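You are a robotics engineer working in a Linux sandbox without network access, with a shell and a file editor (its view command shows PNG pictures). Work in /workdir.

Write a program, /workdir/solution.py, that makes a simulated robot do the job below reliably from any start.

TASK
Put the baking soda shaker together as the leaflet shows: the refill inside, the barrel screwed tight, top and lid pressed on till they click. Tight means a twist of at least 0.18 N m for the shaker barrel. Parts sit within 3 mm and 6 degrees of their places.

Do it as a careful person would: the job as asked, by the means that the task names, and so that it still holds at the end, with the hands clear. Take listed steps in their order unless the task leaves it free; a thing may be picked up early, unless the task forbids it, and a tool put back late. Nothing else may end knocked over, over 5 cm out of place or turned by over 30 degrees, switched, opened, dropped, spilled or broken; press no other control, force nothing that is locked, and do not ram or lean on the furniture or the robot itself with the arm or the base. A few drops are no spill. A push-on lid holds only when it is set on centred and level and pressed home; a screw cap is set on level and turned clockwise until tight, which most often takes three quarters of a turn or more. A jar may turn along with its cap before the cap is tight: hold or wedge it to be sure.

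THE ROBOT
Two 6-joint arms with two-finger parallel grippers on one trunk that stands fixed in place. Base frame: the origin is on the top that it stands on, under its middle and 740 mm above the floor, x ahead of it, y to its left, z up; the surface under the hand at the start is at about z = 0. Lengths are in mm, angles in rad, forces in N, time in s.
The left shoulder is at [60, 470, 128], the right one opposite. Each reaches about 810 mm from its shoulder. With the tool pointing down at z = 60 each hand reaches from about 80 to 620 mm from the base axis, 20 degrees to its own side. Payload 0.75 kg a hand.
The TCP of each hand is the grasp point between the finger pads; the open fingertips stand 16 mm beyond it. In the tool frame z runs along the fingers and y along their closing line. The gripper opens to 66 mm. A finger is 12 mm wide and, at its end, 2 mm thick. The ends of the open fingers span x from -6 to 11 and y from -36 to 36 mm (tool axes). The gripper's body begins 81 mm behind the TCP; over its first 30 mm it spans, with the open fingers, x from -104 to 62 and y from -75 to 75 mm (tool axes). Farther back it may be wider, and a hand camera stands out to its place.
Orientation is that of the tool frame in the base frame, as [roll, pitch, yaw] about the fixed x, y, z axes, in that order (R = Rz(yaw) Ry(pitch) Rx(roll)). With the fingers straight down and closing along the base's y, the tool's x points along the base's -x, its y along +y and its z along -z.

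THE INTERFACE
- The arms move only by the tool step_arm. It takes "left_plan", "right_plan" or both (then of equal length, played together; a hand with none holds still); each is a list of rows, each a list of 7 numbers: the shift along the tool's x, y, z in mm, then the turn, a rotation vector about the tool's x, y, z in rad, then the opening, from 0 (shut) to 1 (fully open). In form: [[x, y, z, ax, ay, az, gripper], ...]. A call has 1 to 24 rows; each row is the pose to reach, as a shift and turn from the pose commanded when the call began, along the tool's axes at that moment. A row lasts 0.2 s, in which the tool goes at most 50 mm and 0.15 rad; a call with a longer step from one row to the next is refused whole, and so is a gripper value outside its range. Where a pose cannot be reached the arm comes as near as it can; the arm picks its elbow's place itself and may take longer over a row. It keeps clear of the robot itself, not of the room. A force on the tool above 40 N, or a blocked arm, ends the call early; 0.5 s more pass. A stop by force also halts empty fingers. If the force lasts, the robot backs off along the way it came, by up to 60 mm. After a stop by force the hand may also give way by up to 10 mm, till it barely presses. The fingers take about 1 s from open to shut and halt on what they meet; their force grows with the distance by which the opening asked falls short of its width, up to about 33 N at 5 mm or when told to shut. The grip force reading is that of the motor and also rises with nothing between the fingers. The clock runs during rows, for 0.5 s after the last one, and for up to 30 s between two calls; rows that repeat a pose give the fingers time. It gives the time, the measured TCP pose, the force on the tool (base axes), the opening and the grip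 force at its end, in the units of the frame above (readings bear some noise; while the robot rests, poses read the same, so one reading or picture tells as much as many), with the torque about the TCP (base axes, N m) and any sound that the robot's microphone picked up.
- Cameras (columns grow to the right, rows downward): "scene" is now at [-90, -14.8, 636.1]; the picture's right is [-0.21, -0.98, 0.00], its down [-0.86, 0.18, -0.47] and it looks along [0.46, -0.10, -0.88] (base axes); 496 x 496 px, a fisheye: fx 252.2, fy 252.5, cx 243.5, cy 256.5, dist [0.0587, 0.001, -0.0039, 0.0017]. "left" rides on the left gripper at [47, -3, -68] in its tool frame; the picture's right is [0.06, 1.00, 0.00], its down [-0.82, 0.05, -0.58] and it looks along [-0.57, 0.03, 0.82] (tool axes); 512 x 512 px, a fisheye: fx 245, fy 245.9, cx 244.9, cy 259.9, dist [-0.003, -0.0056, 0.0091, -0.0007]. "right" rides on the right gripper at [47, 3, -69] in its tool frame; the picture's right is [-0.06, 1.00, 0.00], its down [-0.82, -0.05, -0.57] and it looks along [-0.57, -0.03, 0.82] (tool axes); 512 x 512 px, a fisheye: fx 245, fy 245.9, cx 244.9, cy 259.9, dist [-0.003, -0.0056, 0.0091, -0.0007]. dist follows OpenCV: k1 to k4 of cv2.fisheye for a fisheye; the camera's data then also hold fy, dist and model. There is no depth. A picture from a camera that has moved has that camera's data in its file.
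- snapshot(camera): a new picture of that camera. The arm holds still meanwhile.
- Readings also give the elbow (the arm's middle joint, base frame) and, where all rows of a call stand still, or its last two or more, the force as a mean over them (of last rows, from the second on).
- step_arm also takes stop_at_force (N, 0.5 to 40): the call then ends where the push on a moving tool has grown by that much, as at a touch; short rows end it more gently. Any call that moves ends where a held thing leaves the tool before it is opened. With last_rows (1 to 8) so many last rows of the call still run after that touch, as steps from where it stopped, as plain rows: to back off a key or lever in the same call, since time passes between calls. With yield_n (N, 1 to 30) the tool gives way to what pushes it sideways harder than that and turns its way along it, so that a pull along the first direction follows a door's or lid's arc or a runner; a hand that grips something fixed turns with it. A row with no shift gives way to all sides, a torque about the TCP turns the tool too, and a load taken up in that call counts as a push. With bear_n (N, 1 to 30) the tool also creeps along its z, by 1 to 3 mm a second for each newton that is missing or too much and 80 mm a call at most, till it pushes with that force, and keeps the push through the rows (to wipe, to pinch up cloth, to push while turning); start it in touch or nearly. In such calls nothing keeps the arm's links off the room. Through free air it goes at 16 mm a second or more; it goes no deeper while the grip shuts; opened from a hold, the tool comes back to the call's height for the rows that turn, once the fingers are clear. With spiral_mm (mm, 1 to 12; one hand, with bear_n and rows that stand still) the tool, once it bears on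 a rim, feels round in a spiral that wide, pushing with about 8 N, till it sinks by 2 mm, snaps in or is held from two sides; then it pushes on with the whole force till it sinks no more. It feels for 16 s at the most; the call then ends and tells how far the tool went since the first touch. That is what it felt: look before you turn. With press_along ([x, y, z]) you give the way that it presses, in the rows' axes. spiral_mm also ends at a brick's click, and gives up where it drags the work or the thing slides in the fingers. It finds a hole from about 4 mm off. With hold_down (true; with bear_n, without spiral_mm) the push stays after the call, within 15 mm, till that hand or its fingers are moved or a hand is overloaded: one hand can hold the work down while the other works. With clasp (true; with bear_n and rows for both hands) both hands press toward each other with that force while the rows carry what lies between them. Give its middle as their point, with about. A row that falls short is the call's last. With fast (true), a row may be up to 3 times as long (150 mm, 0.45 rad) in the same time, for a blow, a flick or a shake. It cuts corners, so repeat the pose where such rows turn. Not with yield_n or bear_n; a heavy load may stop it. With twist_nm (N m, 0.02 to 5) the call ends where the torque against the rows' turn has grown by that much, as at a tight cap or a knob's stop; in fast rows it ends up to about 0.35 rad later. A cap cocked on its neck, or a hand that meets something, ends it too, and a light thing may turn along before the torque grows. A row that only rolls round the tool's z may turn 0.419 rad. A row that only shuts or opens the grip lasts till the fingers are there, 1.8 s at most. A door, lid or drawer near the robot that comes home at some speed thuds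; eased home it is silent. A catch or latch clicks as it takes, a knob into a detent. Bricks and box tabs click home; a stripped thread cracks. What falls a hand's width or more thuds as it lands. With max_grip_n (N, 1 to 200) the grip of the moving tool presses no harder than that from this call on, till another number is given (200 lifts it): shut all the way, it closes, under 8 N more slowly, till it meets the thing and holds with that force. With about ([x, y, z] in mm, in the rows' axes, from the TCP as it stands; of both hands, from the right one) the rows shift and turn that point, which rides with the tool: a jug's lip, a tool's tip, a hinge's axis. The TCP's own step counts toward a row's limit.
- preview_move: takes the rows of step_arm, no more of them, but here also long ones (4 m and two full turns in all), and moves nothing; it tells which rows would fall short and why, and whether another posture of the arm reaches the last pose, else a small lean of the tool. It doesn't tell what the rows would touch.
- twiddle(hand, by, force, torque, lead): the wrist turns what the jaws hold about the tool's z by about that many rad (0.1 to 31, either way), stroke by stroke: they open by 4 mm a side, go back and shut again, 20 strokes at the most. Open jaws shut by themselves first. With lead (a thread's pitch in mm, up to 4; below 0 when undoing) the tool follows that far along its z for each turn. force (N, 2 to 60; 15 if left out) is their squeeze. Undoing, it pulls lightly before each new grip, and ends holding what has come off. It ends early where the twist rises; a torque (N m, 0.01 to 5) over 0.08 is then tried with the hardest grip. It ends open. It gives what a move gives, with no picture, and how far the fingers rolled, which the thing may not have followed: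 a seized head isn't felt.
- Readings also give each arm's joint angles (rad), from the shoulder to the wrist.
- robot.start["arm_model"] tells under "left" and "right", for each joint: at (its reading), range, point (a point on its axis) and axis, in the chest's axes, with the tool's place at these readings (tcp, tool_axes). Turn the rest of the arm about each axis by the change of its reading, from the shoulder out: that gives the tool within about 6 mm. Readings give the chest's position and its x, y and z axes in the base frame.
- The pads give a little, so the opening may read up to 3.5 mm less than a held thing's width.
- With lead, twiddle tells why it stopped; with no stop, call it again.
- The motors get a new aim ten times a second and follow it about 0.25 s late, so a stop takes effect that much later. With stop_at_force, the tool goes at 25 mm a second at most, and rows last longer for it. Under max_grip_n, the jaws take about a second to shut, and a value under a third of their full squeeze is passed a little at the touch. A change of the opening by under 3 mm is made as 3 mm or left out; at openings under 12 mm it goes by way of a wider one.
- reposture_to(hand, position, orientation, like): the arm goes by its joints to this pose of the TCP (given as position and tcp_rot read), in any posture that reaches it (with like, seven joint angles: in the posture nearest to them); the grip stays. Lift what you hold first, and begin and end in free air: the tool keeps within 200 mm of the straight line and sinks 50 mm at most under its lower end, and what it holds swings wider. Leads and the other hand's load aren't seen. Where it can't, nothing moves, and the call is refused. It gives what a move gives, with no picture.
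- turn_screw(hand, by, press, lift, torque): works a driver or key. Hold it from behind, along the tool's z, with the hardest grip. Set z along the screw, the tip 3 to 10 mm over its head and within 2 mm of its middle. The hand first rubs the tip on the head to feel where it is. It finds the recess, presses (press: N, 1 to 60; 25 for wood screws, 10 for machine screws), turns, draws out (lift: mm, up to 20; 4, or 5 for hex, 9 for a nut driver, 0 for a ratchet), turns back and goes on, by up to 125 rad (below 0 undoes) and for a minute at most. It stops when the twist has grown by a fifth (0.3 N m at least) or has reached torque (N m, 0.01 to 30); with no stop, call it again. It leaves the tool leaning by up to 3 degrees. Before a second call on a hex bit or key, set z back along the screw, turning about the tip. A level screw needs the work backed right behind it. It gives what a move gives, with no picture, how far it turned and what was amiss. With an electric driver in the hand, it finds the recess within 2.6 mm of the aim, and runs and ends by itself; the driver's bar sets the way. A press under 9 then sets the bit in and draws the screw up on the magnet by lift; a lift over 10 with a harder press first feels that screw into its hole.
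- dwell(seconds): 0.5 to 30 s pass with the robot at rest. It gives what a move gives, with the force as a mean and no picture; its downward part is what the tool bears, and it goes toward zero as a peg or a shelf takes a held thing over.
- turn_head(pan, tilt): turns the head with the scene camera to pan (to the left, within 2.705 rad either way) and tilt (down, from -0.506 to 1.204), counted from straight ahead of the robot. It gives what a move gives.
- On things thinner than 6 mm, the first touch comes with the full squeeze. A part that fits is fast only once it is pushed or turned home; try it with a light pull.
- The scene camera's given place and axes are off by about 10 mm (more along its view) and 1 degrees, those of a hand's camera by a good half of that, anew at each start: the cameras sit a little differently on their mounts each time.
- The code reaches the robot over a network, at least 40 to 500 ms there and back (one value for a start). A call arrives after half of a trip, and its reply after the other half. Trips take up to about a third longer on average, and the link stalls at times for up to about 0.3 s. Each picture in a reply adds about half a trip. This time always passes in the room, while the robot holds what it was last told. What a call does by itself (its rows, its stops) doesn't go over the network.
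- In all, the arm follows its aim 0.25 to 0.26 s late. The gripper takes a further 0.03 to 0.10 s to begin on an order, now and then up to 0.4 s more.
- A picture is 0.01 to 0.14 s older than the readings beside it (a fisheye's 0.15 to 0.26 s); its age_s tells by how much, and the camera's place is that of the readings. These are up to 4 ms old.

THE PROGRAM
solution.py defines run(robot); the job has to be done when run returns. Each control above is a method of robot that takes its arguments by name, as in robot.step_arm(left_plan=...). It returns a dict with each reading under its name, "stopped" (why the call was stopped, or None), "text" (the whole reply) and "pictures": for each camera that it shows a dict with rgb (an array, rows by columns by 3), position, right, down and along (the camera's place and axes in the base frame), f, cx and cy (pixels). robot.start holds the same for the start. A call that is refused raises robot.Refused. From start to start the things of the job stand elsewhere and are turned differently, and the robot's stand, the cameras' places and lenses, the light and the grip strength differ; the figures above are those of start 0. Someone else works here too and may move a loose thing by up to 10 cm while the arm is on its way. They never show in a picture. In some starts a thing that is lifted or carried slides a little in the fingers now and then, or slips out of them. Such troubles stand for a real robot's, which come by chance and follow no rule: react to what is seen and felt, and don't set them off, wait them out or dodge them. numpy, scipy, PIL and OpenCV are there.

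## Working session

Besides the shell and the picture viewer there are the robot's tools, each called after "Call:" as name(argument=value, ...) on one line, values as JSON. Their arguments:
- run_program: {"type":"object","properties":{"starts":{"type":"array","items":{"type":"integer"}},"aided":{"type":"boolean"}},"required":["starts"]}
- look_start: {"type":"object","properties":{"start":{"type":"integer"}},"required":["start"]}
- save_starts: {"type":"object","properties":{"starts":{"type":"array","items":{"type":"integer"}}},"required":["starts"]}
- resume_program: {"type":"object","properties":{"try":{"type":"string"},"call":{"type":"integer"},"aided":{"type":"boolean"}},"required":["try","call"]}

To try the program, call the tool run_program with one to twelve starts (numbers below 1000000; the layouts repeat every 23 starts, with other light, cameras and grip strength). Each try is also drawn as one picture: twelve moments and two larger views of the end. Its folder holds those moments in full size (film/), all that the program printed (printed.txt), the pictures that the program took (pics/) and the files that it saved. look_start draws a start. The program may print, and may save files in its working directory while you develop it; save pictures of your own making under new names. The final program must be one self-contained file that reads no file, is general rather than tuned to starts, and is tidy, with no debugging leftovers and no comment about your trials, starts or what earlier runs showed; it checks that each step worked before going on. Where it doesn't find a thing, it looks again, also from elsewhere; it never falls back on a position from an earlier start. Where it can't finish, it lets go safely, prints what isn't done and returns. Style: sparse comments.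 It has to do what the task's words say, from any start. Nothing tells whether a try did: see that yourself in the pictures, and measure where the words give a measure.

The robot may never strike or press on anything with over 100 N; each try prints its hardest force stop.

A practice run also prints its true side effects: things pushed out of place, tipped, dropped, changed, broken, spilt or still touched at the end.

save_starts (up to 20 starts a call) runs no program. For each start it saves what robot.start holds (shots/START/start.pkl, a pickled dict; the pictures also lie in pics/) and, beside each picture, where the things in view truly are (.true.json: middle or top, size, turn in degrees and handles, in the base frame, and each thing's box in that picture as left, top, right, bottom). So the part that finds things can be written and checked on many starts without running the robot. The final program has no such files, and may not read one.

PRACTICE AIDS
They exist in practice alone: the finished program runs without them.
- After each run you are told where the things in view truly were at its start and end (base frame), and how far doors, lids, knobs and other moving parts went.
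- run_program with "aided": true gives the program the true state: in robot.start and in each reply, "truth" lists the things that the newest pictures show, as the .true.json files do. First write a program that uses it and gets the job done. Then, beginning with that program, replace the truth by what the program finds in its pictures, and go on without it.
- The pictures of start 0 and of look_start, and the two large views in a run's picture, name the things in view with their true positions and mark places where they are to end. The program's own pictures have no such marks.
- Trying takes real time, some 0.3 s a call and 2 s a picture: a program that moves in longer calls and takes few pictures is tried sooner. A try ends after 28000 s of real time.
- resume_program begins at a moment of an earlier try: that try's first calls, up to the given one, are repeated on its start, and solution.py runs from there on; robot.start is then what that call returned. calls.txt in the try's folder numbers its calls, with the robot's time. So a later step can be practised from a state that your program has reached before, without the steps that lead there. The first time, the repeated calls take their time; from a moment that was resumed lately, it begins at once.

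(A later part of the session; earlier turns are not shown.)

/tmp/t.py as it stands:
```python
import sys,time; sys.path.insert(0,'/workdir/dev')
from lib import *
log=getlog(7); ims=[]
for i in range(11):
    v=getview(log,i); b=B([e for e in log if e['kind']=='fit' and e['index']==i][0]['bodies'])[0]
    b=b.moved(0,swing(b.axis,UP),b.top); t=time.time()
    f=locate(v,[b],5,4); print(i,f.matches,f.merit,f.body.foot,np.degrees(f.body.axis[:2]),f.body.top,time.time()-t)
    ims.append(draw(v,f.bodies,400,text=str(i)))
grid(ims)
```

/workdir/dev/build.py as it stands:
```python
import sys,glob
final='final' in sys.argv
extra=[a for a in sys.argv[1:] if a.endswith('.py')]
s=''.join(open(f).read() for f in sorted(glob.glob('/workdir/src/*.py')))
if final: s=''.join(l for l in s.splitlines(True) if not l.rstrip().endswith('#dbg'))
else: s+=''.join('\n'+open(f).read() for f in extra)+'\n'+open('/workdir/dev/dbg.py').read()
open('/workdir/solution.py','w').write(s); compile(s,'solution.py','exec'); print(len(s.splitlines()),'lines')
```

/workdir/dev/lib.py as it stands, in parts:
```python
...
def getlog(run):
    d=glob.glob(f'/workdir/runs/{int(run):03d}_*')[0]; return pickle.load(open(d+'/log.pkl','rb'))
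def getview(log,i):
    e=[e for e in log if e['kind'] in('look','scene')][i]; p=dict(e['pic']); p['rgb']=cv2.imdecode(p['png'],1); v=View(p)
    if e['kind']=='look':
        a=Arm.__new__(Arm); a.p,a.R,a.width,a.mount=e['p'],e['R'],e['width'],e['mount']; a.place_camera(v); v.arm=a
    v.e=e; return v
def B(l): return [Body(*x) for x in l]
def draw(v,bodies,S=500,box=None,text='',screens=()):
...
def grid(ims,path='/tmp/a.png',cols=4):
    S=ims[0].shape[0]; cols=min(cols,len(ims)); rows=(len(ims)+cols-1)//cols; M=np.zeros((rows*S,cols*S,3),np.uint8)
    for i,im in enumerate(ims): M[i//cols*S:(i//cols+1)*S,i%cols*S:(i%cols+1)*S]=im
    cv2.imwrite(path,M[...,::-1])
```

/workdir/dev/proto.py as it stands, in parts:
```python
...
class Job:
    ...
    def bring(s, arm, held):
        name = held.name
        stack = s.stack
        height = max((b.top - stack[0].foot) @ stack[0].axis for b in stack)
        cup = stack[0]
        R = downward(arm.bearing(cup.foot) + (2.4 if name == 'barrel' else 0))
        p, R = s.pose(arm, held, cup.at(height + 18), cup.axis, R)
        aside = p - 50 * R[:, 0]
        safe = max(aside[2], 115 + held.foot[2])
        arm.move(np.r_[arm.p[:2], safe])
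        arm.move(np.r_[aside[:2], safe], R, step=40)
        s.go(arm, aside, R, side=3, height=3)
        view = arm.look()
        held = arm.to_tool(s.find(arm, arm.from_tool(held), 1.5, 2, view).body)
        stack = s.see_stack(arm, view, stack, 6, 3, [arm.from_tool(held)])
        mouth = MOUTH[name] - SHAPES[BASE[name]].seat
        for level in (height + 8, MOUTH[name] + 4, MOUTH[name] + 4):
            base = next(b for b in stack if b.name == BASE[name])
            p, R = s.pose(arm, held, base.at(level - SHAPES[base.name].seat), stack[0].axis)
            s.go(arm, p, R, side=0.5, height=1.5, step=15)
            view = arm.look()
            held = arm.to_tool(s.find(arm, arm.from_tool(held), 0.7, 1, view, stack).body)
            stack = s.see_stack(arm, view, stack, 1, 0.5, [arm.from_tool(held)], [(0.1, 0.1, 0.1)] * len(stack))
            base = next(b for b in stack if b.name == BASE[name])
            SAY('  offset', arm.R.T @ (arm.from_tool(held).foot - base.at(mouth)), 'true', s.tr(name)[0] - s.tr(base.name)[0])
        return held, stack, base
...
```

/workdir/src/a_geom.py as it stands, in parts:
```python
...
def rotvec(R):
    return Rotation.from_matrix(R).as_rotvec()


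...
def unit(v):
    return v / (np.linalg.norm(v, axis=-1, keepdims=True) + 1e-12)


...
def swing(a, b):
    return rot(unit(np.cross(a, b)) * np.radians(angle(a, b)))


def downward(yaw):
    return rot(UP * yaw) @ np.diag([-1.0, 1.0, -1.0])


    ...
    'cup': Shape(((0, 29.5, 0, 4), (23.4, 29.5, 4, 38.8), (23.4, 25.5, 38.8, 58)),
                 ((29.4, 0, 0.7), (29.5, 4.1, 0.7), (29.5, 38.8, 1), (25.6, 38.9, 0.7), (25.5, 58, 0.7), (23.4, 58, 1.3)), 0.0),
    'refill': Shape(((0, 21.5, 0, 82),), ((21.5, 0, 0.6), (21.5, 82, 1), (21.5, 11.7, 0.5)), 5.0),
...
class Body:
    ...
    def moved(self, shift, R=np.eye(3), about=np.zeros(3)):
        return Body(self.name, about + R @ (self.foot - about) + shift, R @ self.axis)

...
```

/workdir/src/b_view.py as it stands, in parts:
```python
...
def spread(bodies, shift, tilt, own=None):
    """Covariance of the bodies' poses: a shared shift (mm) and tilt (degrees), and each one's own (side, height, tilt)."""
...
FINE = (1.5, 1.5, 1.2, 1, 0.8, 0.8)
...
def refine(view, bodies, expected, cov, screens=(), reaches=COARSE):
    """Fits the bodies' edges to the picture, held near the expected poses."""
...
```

View /tmp/a.png

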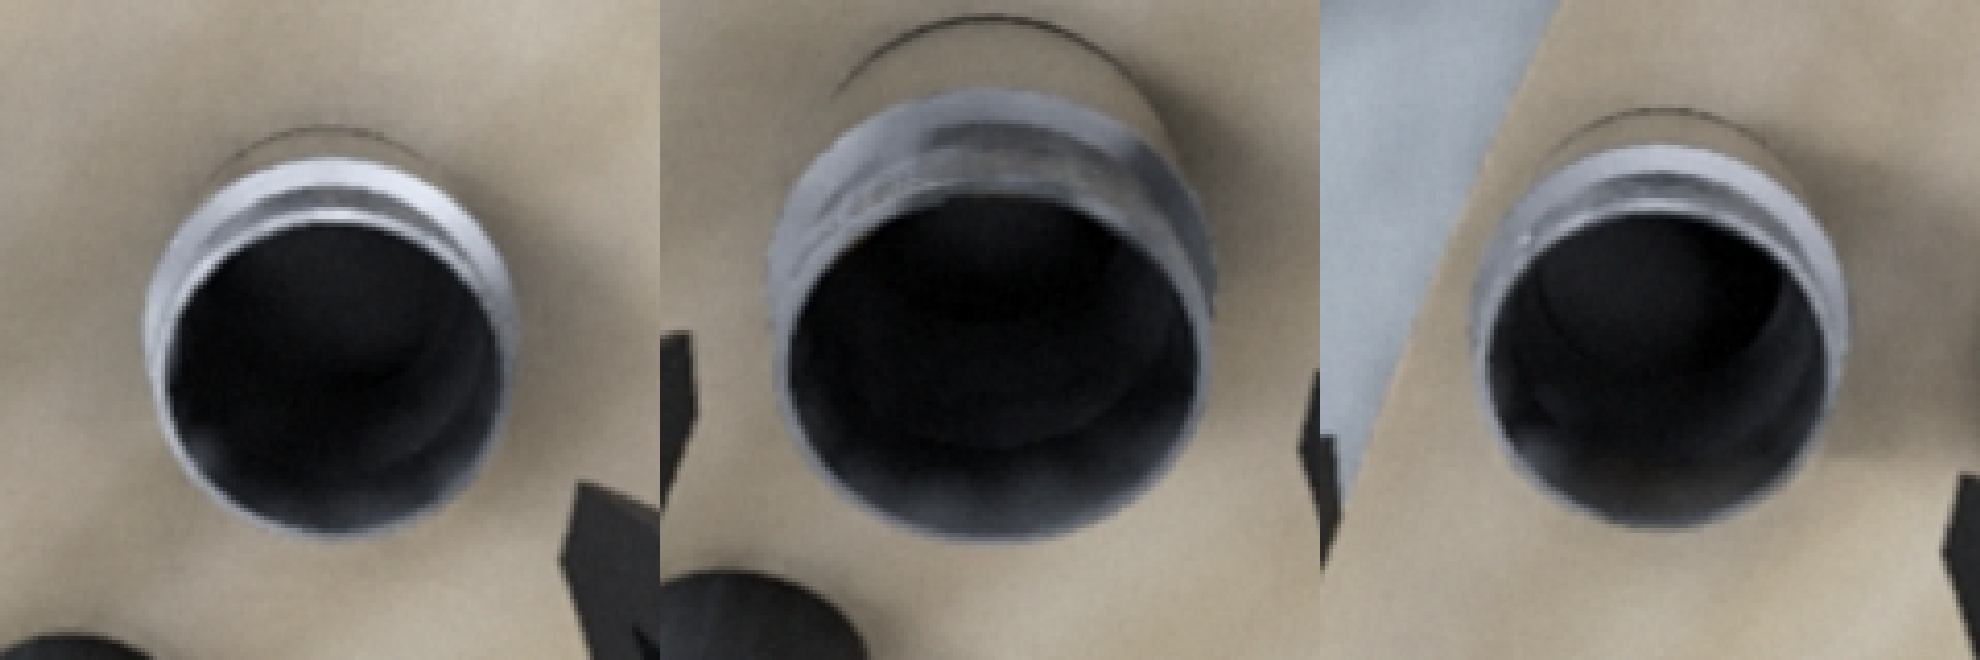

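```bash
cd /workdir; cat > /tmp/t2.py <<'E'
import sys,time; sys.path.insert(0,'/workdir/dev')
from lib import *
log=getlog(7); ims=[]
for i in (0,5):
  v=getview(log,i); b0=B([e for e in log if e['kind']=='fit' and e['index']==i][0]['bodies'])[0]
  res=[]
  for ax in np.arange(-8,2.1,1):
    row=[]
    for ay in np.arange(-6,4.1,1):
      b=b0.moved(0,swing(b0.axis,unit(np.array([*np.radians([ax,ay]),1]))),b0.top)
      f=refine(v,[b],[b],spread([b],3,0.05),reaches=FINE); row.append(f.merit); res.append((f.merit,f))
    print(ax,np.round(row))
  res.sort(key=lambda r:-r[0]); ims.append(draw(v,res[0][1].bodies,660))
  print(np.degrees(rotvec(v.arm.R@downward(0).T)), v.arm.p)
grid(ims)
E
python3 /tmp/t2.py
```

```text
-8.0 [38. 54. 66. 68. 74. 79. 87. 95. 97. 94. 87.]
-7.0 [ 37.  52.  65.  70.  75.  81.  91. 102. 107. 107.  96.]
-6.0 [ 40.  49.  63.  67.  74.  83.  96. 104. 110. 109. 100.]
-5.0 [ 39.  39.  55.  61.  71.  80.  93. 101. 106. 106.  97.]
-4.0 [39. 38. 45. 54. 72. 75. 87. 94. 99. 97. 94.]
-3.0 [38. 36. 40. 52. 64. 71. 72. 84. 87. 88. 86.]
-2.0 [41. 36. 29. 43. 56. 62. 70. 72. 76. 81. 82.]
-1.0 [43. 41. 33. 29. 47. 52. 62. 67. 71. 74. 76.]
0.0 [43. 43. 38. 30. 36. 47. 57. 66. 69. 70. 73.]
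1.0 [41. 42. 41. 33. 29. 37. 50. 58. 66. 68. 69.]
2.0 [36. 39. 41. 38. 32. 28. 34. 36. 43. 44. 45.]
[  0.2   0.2 -60.6] [255.9 126.1 121.2]
-8.0 [58. 64. 75. 78. 78. 77. 72. 66. 63. 61. 52.]
-7.0 [65. 72. 83. 86. 85. 82. 74. 69. 67. 63. 56.]
-6.0 [66. 79. 90. 95. 97. 92. 78. 71. 70. 67. 54.]
-5.0 [ 66.  80.  97. 106. 111. 101.  86.  76.  70.  68.  53.]
-4.0 [ 65.  82. 100. 116. 124. 110.  96.  80.  70.  67.  56.]
-3.0 [ 65.  82. 100. 119. 132. 116.  99.  83.  72.  68.  63.]
-2.0 [ 58.  80. 103. 112. 125. 116.  98.  82.  72.  70.  67.]
-1.0 [ 56.  72.  95. 109. 112. 105.  92.  77.  65.  63.  64.]
0.0 [60. 67. 79. 91. 96. 92. 82. 73. 64. 60. 56.]
1.0 [53. 65. 69. 74. 78. 76. 70. 63. 58. 56. 52.]
2.0 [49. 53. 57. 61. 63. 64. 62. 57. 55. 50. 48.]
[  0.1  -1.9 -74.1] [195.7 -21.2 119.3]
```

View /tmp/a.png

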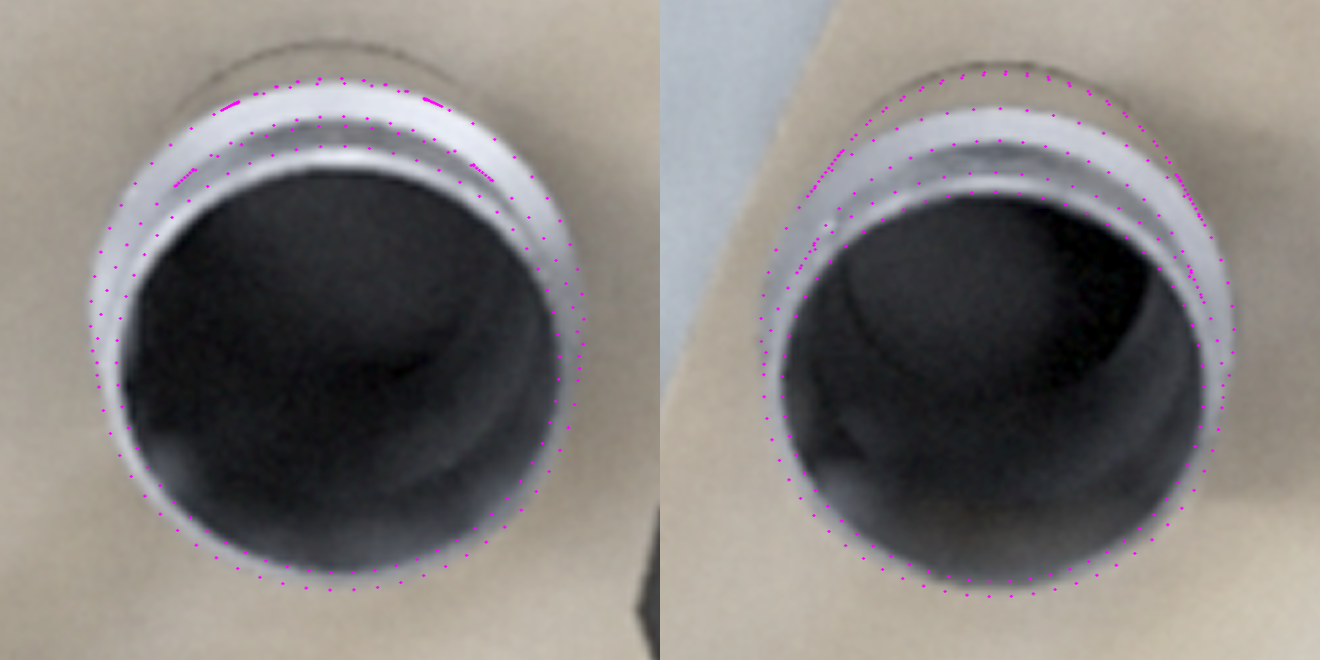

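```bash
cd /workdir; sed -i 's/((29.4, 0, 0.7), (29.5, 4.1, 0.7), (29.5, 38.8, 1)/((30.1, 0, 0.7), (30.0, 4.1, 0.7), (29.5, 38.8, 1)/' src/a_geom.py
sed -i "s/(2.4 if name == 'barrel' else 0)/(2.4 if name == 'barrel' else 1.8)/" dev/proto.py
python3 /tmp/t.py; python3 dev/build.py dev/proto.py
```

```text
0 [np.float64(0.6770514382883102)] 107.13130343659773 [268.4 131.7   9.3] [-6.   2.4] [262.3 134.1  67. ] 0.4446256160736084
1 [np.float64(0.5966686388357935)] 114.85730430837066 [265.2 133.3   7.4] [-2.4 -3. ] [262.8 130.3  65.3] 0.47132158279418945
2 [np.float64(0.6097573131790863)] 114.54979331052506 [264.2 131.7   7.9] [-2.  -2.3] [262.2 129.3  65.8] 0.49312520027160645
3 [np.float64(0.6039597272164651)] 106.0164990721576 [264.9 133.    8. ] [-2.5 -2.7] [262.4 130.3  65.9] 0.4637587070465088
4 [np.float64(0.5613723413934221)] 94.02912611284533 [261.1 133.7  52. ] [-2.5 -3.1] [258.7 130.6 109.9] 0.4587070941925049
5 [np.float64(0.7014498531980813)] 130.27813744597785 [201.4 -18.8   6.9] [-3.2 -1.5] [198.2 -20.3  64.8] 0.45068836212158203
6 [np.float64(0.6539742895425716)] 59.47937147506482 [266.8 264.7   4.8] [-1.3 -4.2] [264.9 258.8  86.5] 0.2934761047363281
7 [np.float64(0.614808307338029)] 58.244352232833855 [265.  262.5   6.2] [-0.7 -3.8] [264.  257.1  88. ] 0.3180241584777832
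8 [np.float64(0.603526950834424)] 59.82748426314195 [266.7 261.6   6.1] [-2.1 -4.5] [263.7 255.2  87.8] 0.3192415237426758
9 [np.float64(0.5963925301654928)] 52.951558135835015 [263.9 261.4   5.9] [ 1.3 -3.6] [265.7 256.3  87.7] 0.3197295665740967
10 [np.float64(0.655889181491912)] 60.91309553811122 [264.5 260.4  50.7] [ 1.3 -4.7] [266.4 253.6 132.4] 0.31825804710388184
802 lines
```

Call:
run_program(starts=[19], aided=true)

```text
start 19: the program ran to its end; ended at 390 s after 289 calls; force stops 2, the hardest at 53 N; side effects: none; picture: runs/008_start19/film.png
truly, at the start (base frame, mm): shaker cup middle [254.0, 125.0, 38.0], turned 15.0 degrees; baking soda refill middle [256.0, 251.0, 50.0], turned 135.0 degrees; shaker seal middle [306.0, 396.0, 13.0], turned -92.0 degrees; grip band middle [280.0, 0.0, 23.0], turned -22.0 degrees; lump sieve middle [197.0, -228.0, 17.0], turned 31.0 degrees; shaker barrel middle [218.0, 374.0, 38.0], turned -32.0 degrees; sprinkler top middle [298.0, -173.0, 25.0], turned 11.0 degrees; shaker lid middle [109.0, 76.0, 6.0], turned -167.0 degrees; shaker board middle [357.0, 84.0, 5.0], turned -92.0 degrees; shaker leaflet middle [677.0, 80.0, 133.0], turned -90.0 degrees
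truly, at the end (base frame, mm): shaker cup middle [179.0, -2.0, 38.0], turned 12.0 degrees; baking soda refill middle [180.0, -2.0, 55.0], turned -143.0 degrees; shaker seal middle [306.0, 396.0, 13.0], turned -92.0 degrees; grip band middle [238.0, -12.0, 23.0], turned 38.0 degrees; lump sieve middle [103.0, 14.0, 8.0], turned 131.0 degrees; shaker barrel middle [179.0, -2.0, 90.0], turned 148.0 degrees; sprinkler top middle [165.0, -3.0, 124.0], turned 132.0 degrees; shaker lid middle [109.0, 76.0, 6.0], turned -167.0 degrees; shaker board middle [357.0, 84.0, 5.0], turned -92.0 degrees
far: 2, the hardest at 53 N']
[280 380s v76]   < step_arm None ['right hand out of reach, approached as far as the arm can: row 1 (row 1: the arm would meet the other arm; short by 40.0 mm and 0.07 rad)', 'stops so far: 2, the hardest at 53 N']
[280 380s v76]   go err [  20.     4.  -123.8] rot [-0.4 -0.1 14. ] F [ -2.9 -23.6  -6.1]
[281 380s v77]   find lid match 0.85 moved [  4.7   8.9 -12.4] ang 4.18 tool [-26.7 -11.4 199.8] axis [-2.3  3. ] true [109.  76.   6.] 0 -167.0
[282 381s v77]   < step_arm None ['right hand out of reach, approached as far as the arm can: row 1 (row 1: the arm would meet the other arm; short by 40.0 mm and 0.052 rad)', 'stops so far: 2, the hardest at 53 N']
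[282 381s v77]   go err [  28.1    9.5 -163.3] rot [ 3.2  1.9 13.9] F [ -2.9 -21.   -5.2]
[283 381s v78]   find lid match 0.83 moved [-0.  -0.1 -0.3] ang 0.36 tool [-26.5 -11.4 200.1] axis [-2.6  3.1] true [109.  76.   6.] 0 -167.0
[284 383s v78]   < step_arm None ['right hand out of reach, approached as far as the arm can: row 4 (row 4: the arm would meet the other arm; short by 8.0 mm and 0.017 rad)', 'stops so far: 2, the hardest at 53 N']
[284 383s v78]   go err [  14.4   -2.6 -164.2] rot [ 1.5  4.6 10.2] F [-0.5  3.  24.4]
[285 383s v79]   find lid match 0.78 moved [-0.6  0.4  1.4] ang 0.89 tool [-12.5   2.7 182.6] axis [-3.9  1.5] true [109.  76.   6.] 0 -167.0
[286 387s v79]   < step_arm None ['stops so far: 2, the hardest at 53 N']
[286 387s v79] grip lid 0.0 26.2
[287 387s v80]   find lid match 0.79 moved [-4.1 -0.9 -0.8] ang 0.65 tool [-14.    4.3 180.8] axis [-3.5  0.7] true [109.  76.   6.] 0 -167.0
[288 390s v80]   < step_arm None ['stops so far: 2, the hardest at 53 N']
[289 390s v81]   find lid match 0.18 moved [-1.1 -0.3 -0.1] ang 0.83 tool [-14.1   5.3 180.9] axis [-2.8  1. ] true [109.  76.   6.] 0 -167.0
[289 390s v81] lifted lid 0.0
Traceback (most recent call last):
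  File "solution.py", line 799, in run
    try: _run(_Spy(robot))
         ~~~~^^^^^^^^^^^^^
  File "solution.py", line 764, in run
    job.add(name)
    ~~~~~~~^^^^^^
  File "solution.py", line 727, in add
    held, stack, base = s.bring(arm, held)
                        ~~~~~~~^^^^^^^^^^^
  File "solution.py", line 708, in bring
    arm.move(np.r_[arm.p[:2], safe])
    ~~~~~~~~^^^^^^^^^^^^^^^^^^^^^^^^
  File "solution.py", line 468, in move
    raise Failed(f'the {self.side} hand cannot reach {np.round(p)}')
<run_path>.Failed: the right hand cannot reach [112.  61. 361.]

real 401 cpu 35
```

```bash
cd /workdir; grep -v 'stops so far' runs/008*/printed.txt | cut -c1-215 | sed -n '20,125p'
```

```text
[32 44s v5]   go err [2.4 0.3 3.7] rot [ 0.1 -0.6  0.5] F [-1.1  0.   3.3]
[33 44s v6]   find refill match 0.66 moved [ 8.9 10.6 -4.3] ang 4.78 tool [  0.4  15.6 133.5] axis [-2.7 -3.3] true [256. 251.  50.] 0 135.0
[36 48s v6]   go err [ 0.5  1.7 -1.1] rot [0.  0.1 0.1] F [ 6.7 -6.6 -0.8]
[37 48s v7]   find refill match 0.63 moved [ 0.3 -0.9  0.9] ang 1.63 tool [ -2.   -1.2 106.2] axis [ 1.1 -1.1] true [256. 251.  50.] 0 135.0
[40 53s v7]   go err [2.  1.  2.8] rot [-0.1 -0.5 -0.2] F [-1.5  0.4  1.9]
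[41 53s v8]   find refill match 0.59 moved [-0.9 -3.8  1. ] ang 2.22 tool [-4.  -5.6 75.9] axis [0.7 2.1] true [256. 251.  50.] 0 135.0
[42 56s v8] grip refill 42.5 8.3
[43 56s v9]   find refill match 0.6 moved [-2.2 -0.5 -0.2] ang 2.51 tool [-1.5 -2.  75.3] axis [-1.7  2. ] true [258. 253.  50.] 0 135.0
[45 59s v10]   find refill match 0.67 moved [ 0. -0. -0.] ang 0.19 tool [-1.7 -1.9 75.3] axis [-1.6  1.9] true [259. 249.  96.] 0 134.0
[45 59s v10] lifted refill 42.5
[49 66s v10]   go err [ 0.5 -1.3 -1. ] rot [-0.4  0.   0.4] F [ 1.5 -4.1 -6. ]
[50 66s v11]   find refill match 0.61 moved [ 1.   0.3 -0.7] ang 0.91 tool [-3.2 -2.5 76.1] axis [-0.8  2.3] true [232.  -8. 132.] 3 -148.0
[50 66s v11]   stack [0.8] moved [-4.6  6.9  2.5] ang 2.22 cup [203.9  -8.3   5.1] [-1.8 -3.6] seats [0.] side [0.]
[53 71s v11]   go err [ 2.4  0.8 -2.4] rot [-0.  -0.1 -0.1] F [ 0.2  2.8 -5.8]
[54 71s v12]   find refill match 0.65 moved [-0.1  0.   0.1] ang 0.08 tool [-3.1 -2.5 76. ] axis [-0.8  2.4] true [186. -25. 117.] 1 -148.0
[54 71s v12]   stack [0.51] moved [-0.  -4.  -0.6] ang 0.67 cup [206.5 -11.5   5.4] [-2.4 -3.9] seats [0.] side [0.]
[54 71s v12]   offset [ 2.5  5.1 -9.9] true [-5.  2. 79.]
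[57 75s v12]   go err [ 0.3 -0.9  1. ] rot [-0.1  0.1  0. ] F [ 2.8 -8.7 -2.5]
[58 75s v13]   find refill match 0.68 moved [-0.3  0.   0.2] ang 0.32 tool [-2.7 -2.1 75.8] axis [-1.1  2.2] true [191. -28. 110.] 2 -148.0
[58 75s v13]   stack [0.62] moved [ 0.3 -0.  -1.8] ang 0.38 cup [206.5 -12.    7.2] [-2.8 -3.8] seats [0.] side [0.]
[58 75s v13]   offset [ 0.2 -0.4 -1.3] true [ 0. -1. 72.]
[61 79s v13]   go err [-0.7  0.6 -2.6] rot [-0.4  0.3  0.1] F [  5.2 -22.    1.4]
[62 79s v14]   find refill match 0.66 moved [-0.1 -0.   0. ] ang 0.08 tool [-2.6 -2.2 75.8] axis [-1.1  2.2] true [190. -27. 115.] 3 -148.0
[62 79s v14]   stack [0.65] moved [ 0.1 -0.3 -2.1] ang 0.44 cup [206.7 -12.1   9.3] [-3.  -4.2] seats [0.] side [0.]
[62 79s v14]   offset [-1.1  0.5 -4.6] true [-1.  0. 77.]
[63 81s v14]   down to 55 err [ 0.8 -1.8 -6.1] F [-4.6 16.8 -5.5] w 42.5
[64 81s v15]   find refill match 0.65 moved [ 0.1  0.2 -0.1] ang 0.29 tool [-2.8 -1.8 75.9] axis [-1.   1.9] true [190. -31. 113.] 3 -148.0
[64 81s v15]   foot at 60.94 true [-1. -4. 63.]
[67 85s v16]   stack [0.68, 0.18] moved [-0.6  1.5 -1.8] ang 0.75 cup [208.3  -9.6  10.7] [-3.6 -4.5] seats [ 0.  61.7] side [0.  3.2]
[67 85s v16] PLACED refill true [-2.  0.  5.] 0
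[67 85s v16] plan seal left room 21.79 roll -2.0
[70 94s v16]   go err [ 1.3 -0.2  0.4] rot [-0.3  0.   0.1] F [-5.3  1.2  0.4]
[71 94s v17]   find seal match 0.8 moved [-0.5  5.2 -1.4] ang 3.28 tool [ 2.4 -3.5 60. ] axis [-2.   2.3] true [306. 396.  13.] 0 -92.0
[74 98s v17]   go err [ 1.6  0.  -0.9] rot [ 0.2 -0.2 -0.4] F [ 7.6 -1.8 -4.5]
[75 98s v18]   find seal match 0.75 moved [ 0.8 -1.5  0.2] ang 0.76 tool [-2.3  1.4 32.6] axis [0.9 0.5] true [306. 396.  13.] 0 -92.0
[78 103s v18]   go err [-0.4  0.2  0.5] rot [ 0.3  0.2 -0.3] F [-9.2  2.8  8.4]
[79 103s v19]   find seal match 0.65 moved [ 0.2 -1.2 -0. ] ang 0.94 tool [ 0.7  0.7 17.9] axis [ 0.4 -0.4] true [306. 396.  13.] 0 -92.0
[80 110s v19] grip seal 66.0 1.9
[81 110s v20]   find seal match 0.66 moved [ 0.6 -0.4  0.1] ang 0.23 tool [ 0.7  0.7 17.8] axis [ 0.2 -0.5] true [306. 396.  13.] 0 -92.0
[83 112s v21]   find seal match 0.13 moved [0.2 4.2 2.1] ang 1.64 tool [ 3.9 -2.1 15.9] axis [0.4 1.2] true [306. 396.  13.] 0 -92.0
[83 112s v21] lifted seal 46.5
[87 122s v21]   go err [-1.1 -0.4  1. ] rot [ 0.3 -0.   0.2] F [  4.9 -13.4   1.6]
[88 122s v22]   find seal match 0.14 moved [ 0.2  0.4 -0.4] ang 3.7 tool [ 3.4 -1.7 16.4] axis [ 3.7 -0.6] true [306. 396.  13.] 0 -92.0
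[88 122s v22]   stack [0.79, 0.11] moved [3.1 4.7 7.4] ang 0.88 cup [205.2  -4.9   4.5] [-4.2 -5.1] seats [ 0.  60.8] side [0.  3.3]
[91 127s v22]   go err [-0.2  0.2 -0.6] rot [ 0.  -0.1 -0.1] F [0.9 1.  1.3]
[92 127s v23]   find seal match 0.19 moved [-0.4  1.9 -0.5] ang 0.5 tool [ 2.8  0.1 17. ] axis [ 3.6 -1.1] true [306. 396.  13.] 0 -92.0
[92 127s v23]   stack [0.29, 0.29] moved [ 1.3 -0.9 -0. ] ang 0.72 cup [203.5  -7.7   4.2] [-3.8 -4.6] seats [ 0.  60.8] side [0.  3.3]
[92 127s v23]   offset [  3.2   2.5 -93.5] true [114. 423. -25.]
[94 131s v23]   go err [  1.1  -2.3 -28.9] rot [-2.6 -0.9 -0.4] F [ 0.9 -1.9  0.8]
[95 131s v24]   find seal match 0.19 moved [-0.4  0.8 -0.1] ang 0.83 tool [ 2.6  1.1 17. ] axis [ 4.4 -1.4] true [306. 396.  13.] 0 -92.0
[95 131s v24]   stack [0.45, 0.17] moved [ 1.  -3.2 -0.6] ang 1.68 cup [206.6 -14.7   4.8] [-4.7 -3.2] seats [ 0.  60.8] side [0.  3.2]
[95 131s v24]   offset [  0.6   3.5 -32.4] true [114. 424. -25.]
[97 135s v24]   go err [  0.   -3.5 -28.2] rot [-2.6 -0.8  0.2] F [-1.1  5.8 -0.9]
[98 135s v25]   find seal match 0.24 moved [-0.9  0.8 -0.2] ang 0.19 tool [ 3.   2.2 17.2] axis [ 4.5 -1.6] true [306. 396.  13.] 0 -92.0
[98 135s v25]   stack [0.57, 0.12] moved [-0.5 -0.4 -0.2] ang 0.83 cup [206.7 -17.1   4.8] [-4.5 -2.4] seats [ 0.  60.9] side [0.  2.9]
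[98 135s v25]   offset [  0.4  -2.  -32. ] true [115. 425. -25.]
[99 138s v25]   down to 55 err [  0.5  -5.3 -33.8] F [-1.8  5.3 38.2] w 0.9
[100 138s v26]   find seal match 0.25 moved [ 0.1  0.4 -0.2] ang 1.18 tool [ 2.8  2.4 17.3] axis [ 3.8 -0.6] true [306. 396.  13.] 0 -92.0
[100 138s v26]   foot at 88.78 true [114. 426.  -1.]
[103 144s v27]   stack [0.0, 0.2, 0.16] moved [3.3 5.5 4.3] ang 1.21 cup [200.8 -14.7   1.1] [-3.5 -3. ] seats [ 0.  59.4 87.4] side [0.  3.3 2.5]
[103 144s v27] PLACED seal true [114. 425.   0.] 0
[103 144s v27] plan barrel left room 244.57 roll -0.0
[106 150s v27]   go err [ 0.3 -0.3  1.2] rot [-0.2 -0.2 -0.1] F [ 0.6 -0.9  3.4]
[107 150s v28]   find barrel match 0.71 moved [ 5.3 11.6 -0.4] ang 4.18 tool [  2.3  14.9 108. ] axis [-2.7 -3.3] true [218. 374.  38.] 0 -32.0
[110 154s v28]   go err [-2.6  2.8 -2.4] rot [-0.2  0.9  0.3] F [ 0.4 -1.7 -4. ]
[111 154s v29]   find barrel match 0.6 moved [-1.  -0.9 -0. ] ang 0.33 tool [ 4.5 -3.9 84.3] axis [-1.3 -0.1] true [218. 374.  38.] 0 -32.0
[113 158s v29]   go err [-1.2 -0.  -0.1] rot [-0.2 -0.2  0.2] F [-5.3  3.3  0.4]
[114 158s v30]   find barrel match 0.57 moved [ 0.6 -2.8  0.3] ang 0.65 tool [-0.2 -2.  53.6] axis [0.8 0.1] true [218. 374.  38.] 0 -32.0
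[115 160s v30] grip barrel 51.1 33.2
[116 160s v31]   find barrel match 0.53 moved [ 0.3 -0.3 -0.2] ang 0.07 tool [ 0.4 -0.1 53.6] axis [0.6 0.1] true [219. 376.  38.] 0 -32.0
[118 162s v32]   find barrel match 0.49 moved [ 0.6 -0.5  0.3] ang 2.17 tool [-1.4  0.  53.2] axis [ 2.7 -0.4] true [226. 377.  83.] 1 -32.0
[118 162s v32] lifted barrel 51.1
[123 172s v32]   go err [-1.2  0.8  0.2] rot [ 0.1  0.1 -0.3] F [-0.1  0.5  2.7]
[124 172s v33]   find barrel match 0.5 moved [-0.4  0.4 -0.2] ang 1.38 tool [-1.5 -0.2 53.5] axis [2.4 1. ] true [201.  13. 192.] 3 60.0
[124 172s v33]   stack [0.72, 0.23, 0.45] moved [-7.7  2.  15.3] ang 3.97 cup [209.   -9.6 -11.6] [-7.1 -1.3] seats [ 0.  60.2 85.3] side [0.  3.1 2.4]
[127 177s v33]   go err [ 1.2 -1.3  0.2] rot [ 0.1 -0.2  0.1] F [  2.8 -11.    2. ]
[128 177s v34]   find barrel match 0.48 moved [ 0.1 -0.3  0.2] ang 0.36 tool [-1.2 -0.5 53.2] axis [2.2 1.3] true [177. -25. 167.] 5 60.0
[128 177s v34]   stack [0.41, 0.08, 0.41] moved [ 1.3  0.4 -0.2] ang 0.74 cup [209.2 -10.4 -11.3] [-7.8 -1.4] seats [ 0.  60.2 85.3] side [0.  3.  2.4]
[128 177s v34]   offset [  4.9  -0.  -91.1] true [-15.   4. 129.]
[131 183s v34]   go err [ 0.1 -1.8 -3.4] rot [-0.3 -0.3  0.2] F [  3.8 -10.4  24.1]
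[132 183s v35]   find barrel match 0.38 moved [-1.2 -1.8  0. ] ang 2.53 tool [ 2.2  0.2 53.1] axis [-0.1  0.3] true [187. -22.  94.] 6 57.0
[132 183s v35]   stack [0.39, 0.44, 0.31] moved [1.4 0.5 1.1] ang 1.88 cup [210.1  -8.9 -12.2] [-8.9 -2.9] seats [ 0.  60.2 85.3] side [0.  3.1 2.4]
[132 183s v35]   offset [ 3.7 -1.7 -8.6] true [-3.  5. 53.]
[135 187s v35]   go err [-1.9 -2.8 -4.5] rot [-0.5 -0.2  0.3] F [ 0.2 10.3 29.5]
[136 187s v36]   find barrel match 0.4 moved [-0.3 -0.1  0.2] ang 0.43 tool [ 2.4  0.6 52.9] axis [-0.  -0.1] true [187. -21.  94.] 5 57.0
[136 187s v36]   stack [0.33, 0.37, 0.45] moved [-1.2 -0.7 -0.4] ang 0.7 cup [210.7  -7.  -11.6] [-8.7 -3.6] seats [ 0.  60.2 85.3] side [0.  3.1 2.6]
[136 187s v36]   offset [-0.  -2.6 -8.2] true [-3.  4. 54.]
[137 189s v36]   down to 55 err [-0.2 -1.7 -2.1] F [ 4.9 -7.5 34.7] w 51.1
[138 189s v37]   find barrel match 0.4 moved [ 0.2 -0.6  0.5] ang 2.67 tool [ 4.   0.6 52.4] axis [-2.5 -1. ] true [187. -21.  94.] 5 58.0
[138 189s v37]   foot at 57.62 true [-3.  3. 54.]
[139 191s v37]   down to 48 err [-0.1 -2.2 -9.4] F [ 0.1 12.4 33.5] w 51.5
[140 191s v38]   find barrel match 0.43 moved [-0.7 -0.1  1.2] ang 2.24 tool [ 4.8  2.  51. ] axis [-3.7 -2.9] true [187. -21.  94.] 5 58.0
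[140 191s v38]   foot at 58.84 true [-3.  2. 54.]
[142 194s v38]   screw 0 [199.5 -12.7  96.8] q 2.15 F [ 5.8 -2.3 22. ] T [-0.49, -0.21, -0.01] true (array([189., -20.,  93.]), 3, 35.0) (array([191., -22.,  39.]), 3, 10.0)
[144 196s v38]   screw 1 [191.6 -13.3  94.6] q 1.75 F [ 2.9  0.7 15.1] T [-1.1, -0.29, -0.01] true (array([181., -19.,  92.]), 0, 12.0) (array([181., -19.,  38.]), 0, -6.0)
[146 197s v38]   screw 2 [187.6 -15.5  95.6] q 1.36 F [ 2.2 -3.4 17.9] T [-1.53, -0.14, -0.02] true (array([176., -20.,  92.]), 2, -11.0) (array([176., -18.,  39.]), 2, 2.0)
[148 199s v38]   screw 3 [178.4 -16.3  96.3] q 0.95 F [-1.  -0.9 16.4] T [-1.35, 0.28, -0.04] true (array([166., -19.,  93.]), 5, -35.0) (array([168., -16.,  40.]), 5, 16.0)
[150 201s v38]   screw 4 [171.5 -15.3  96.1] q 0.53 F [-2.   1.5 14.8] T [-0.95, 0.38, -0.04] true (array([160., -17.,  93.]), 6, -60.0) (array([164., -13.,  41.]), 6, 22.0)
[152 203s v38]   screw 5 [168.5 -14.2  95.6] q 0.13 F [-2.9  1.3 15.4] T [-0.78, 0.43, -0.05] true (array([158., -14.,  93.]), 7, -84.0) (array([164., -12.,  41.]), 7, 21.0)
[154 205s v38]   screw 6 [169.3 -12.7  94.1] q -0.27 F [-3.3 -2.3 13.3] T [-0.34, 0.3, 0.0] true (array([161., -12.,  92.]), 6, -107.0) (array([166., -12.,  40.]), 5, 18.0)
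[156 207s v38]   screw 7 [170.6 -12.3  93.2] q -0.67 F [-2.6  5.4 14.1] T [-0.41, 0.35, -0.01] true (array([164., -12.,  91.]), 3, -130.0) (array([167., -12.,  39.]), 3, 18.0)
[158 209s v38]   screw 8 [173.4 -11.4  91.9] q -1.06 F [-2.8  5.2 12.2] T [-0.67, -0.04, -0.01] true (array([169., -12.,  90.]), 0, -152.0) (array([169., -12.,  38.]), 0, 17.0)
[160 211s v38]   screw 9 [175.6 -12.1  93. ] q -1.45 F [-1.  -3.  15.1] T [-0.57, -0.09, 0.09] true (array([172., -15.,  91.]), 3, -175.0) (array([171., -13.,  39.]), 3, 14.0)
[162 213s v38]   screw 10 [177.5 -13.3  94.5] q -1.85 F [-0.4  0.8 13.6] T [-0.8, -0.02, 0.03] true (array([174., -19.,  92.]), 6, 163.0) (array([173., -13.,  41.]), 6, 10.0)
[164 215s v38]   screw 11 [177.1 -14.   95.2] q -2.26 F [-0.7  0.4 14.3] T [-1.03, -0.06, -0.06] true (array([173., -21.,  93.]), 8, 140.0) (array([174., -14.,  42.]), 8, 4.0)
[167 218s v39]   stack [0.1, 0.32, 0.16, 0.16] moved [-0.7 -1.9  0.9] ang 1.95 cup [212.6  -1.1 -11.2] [-9.4 -5.4] seats [ 0.  59.8 85.5 59.7] side [ 0.   3.5  2.5 12.6]
```

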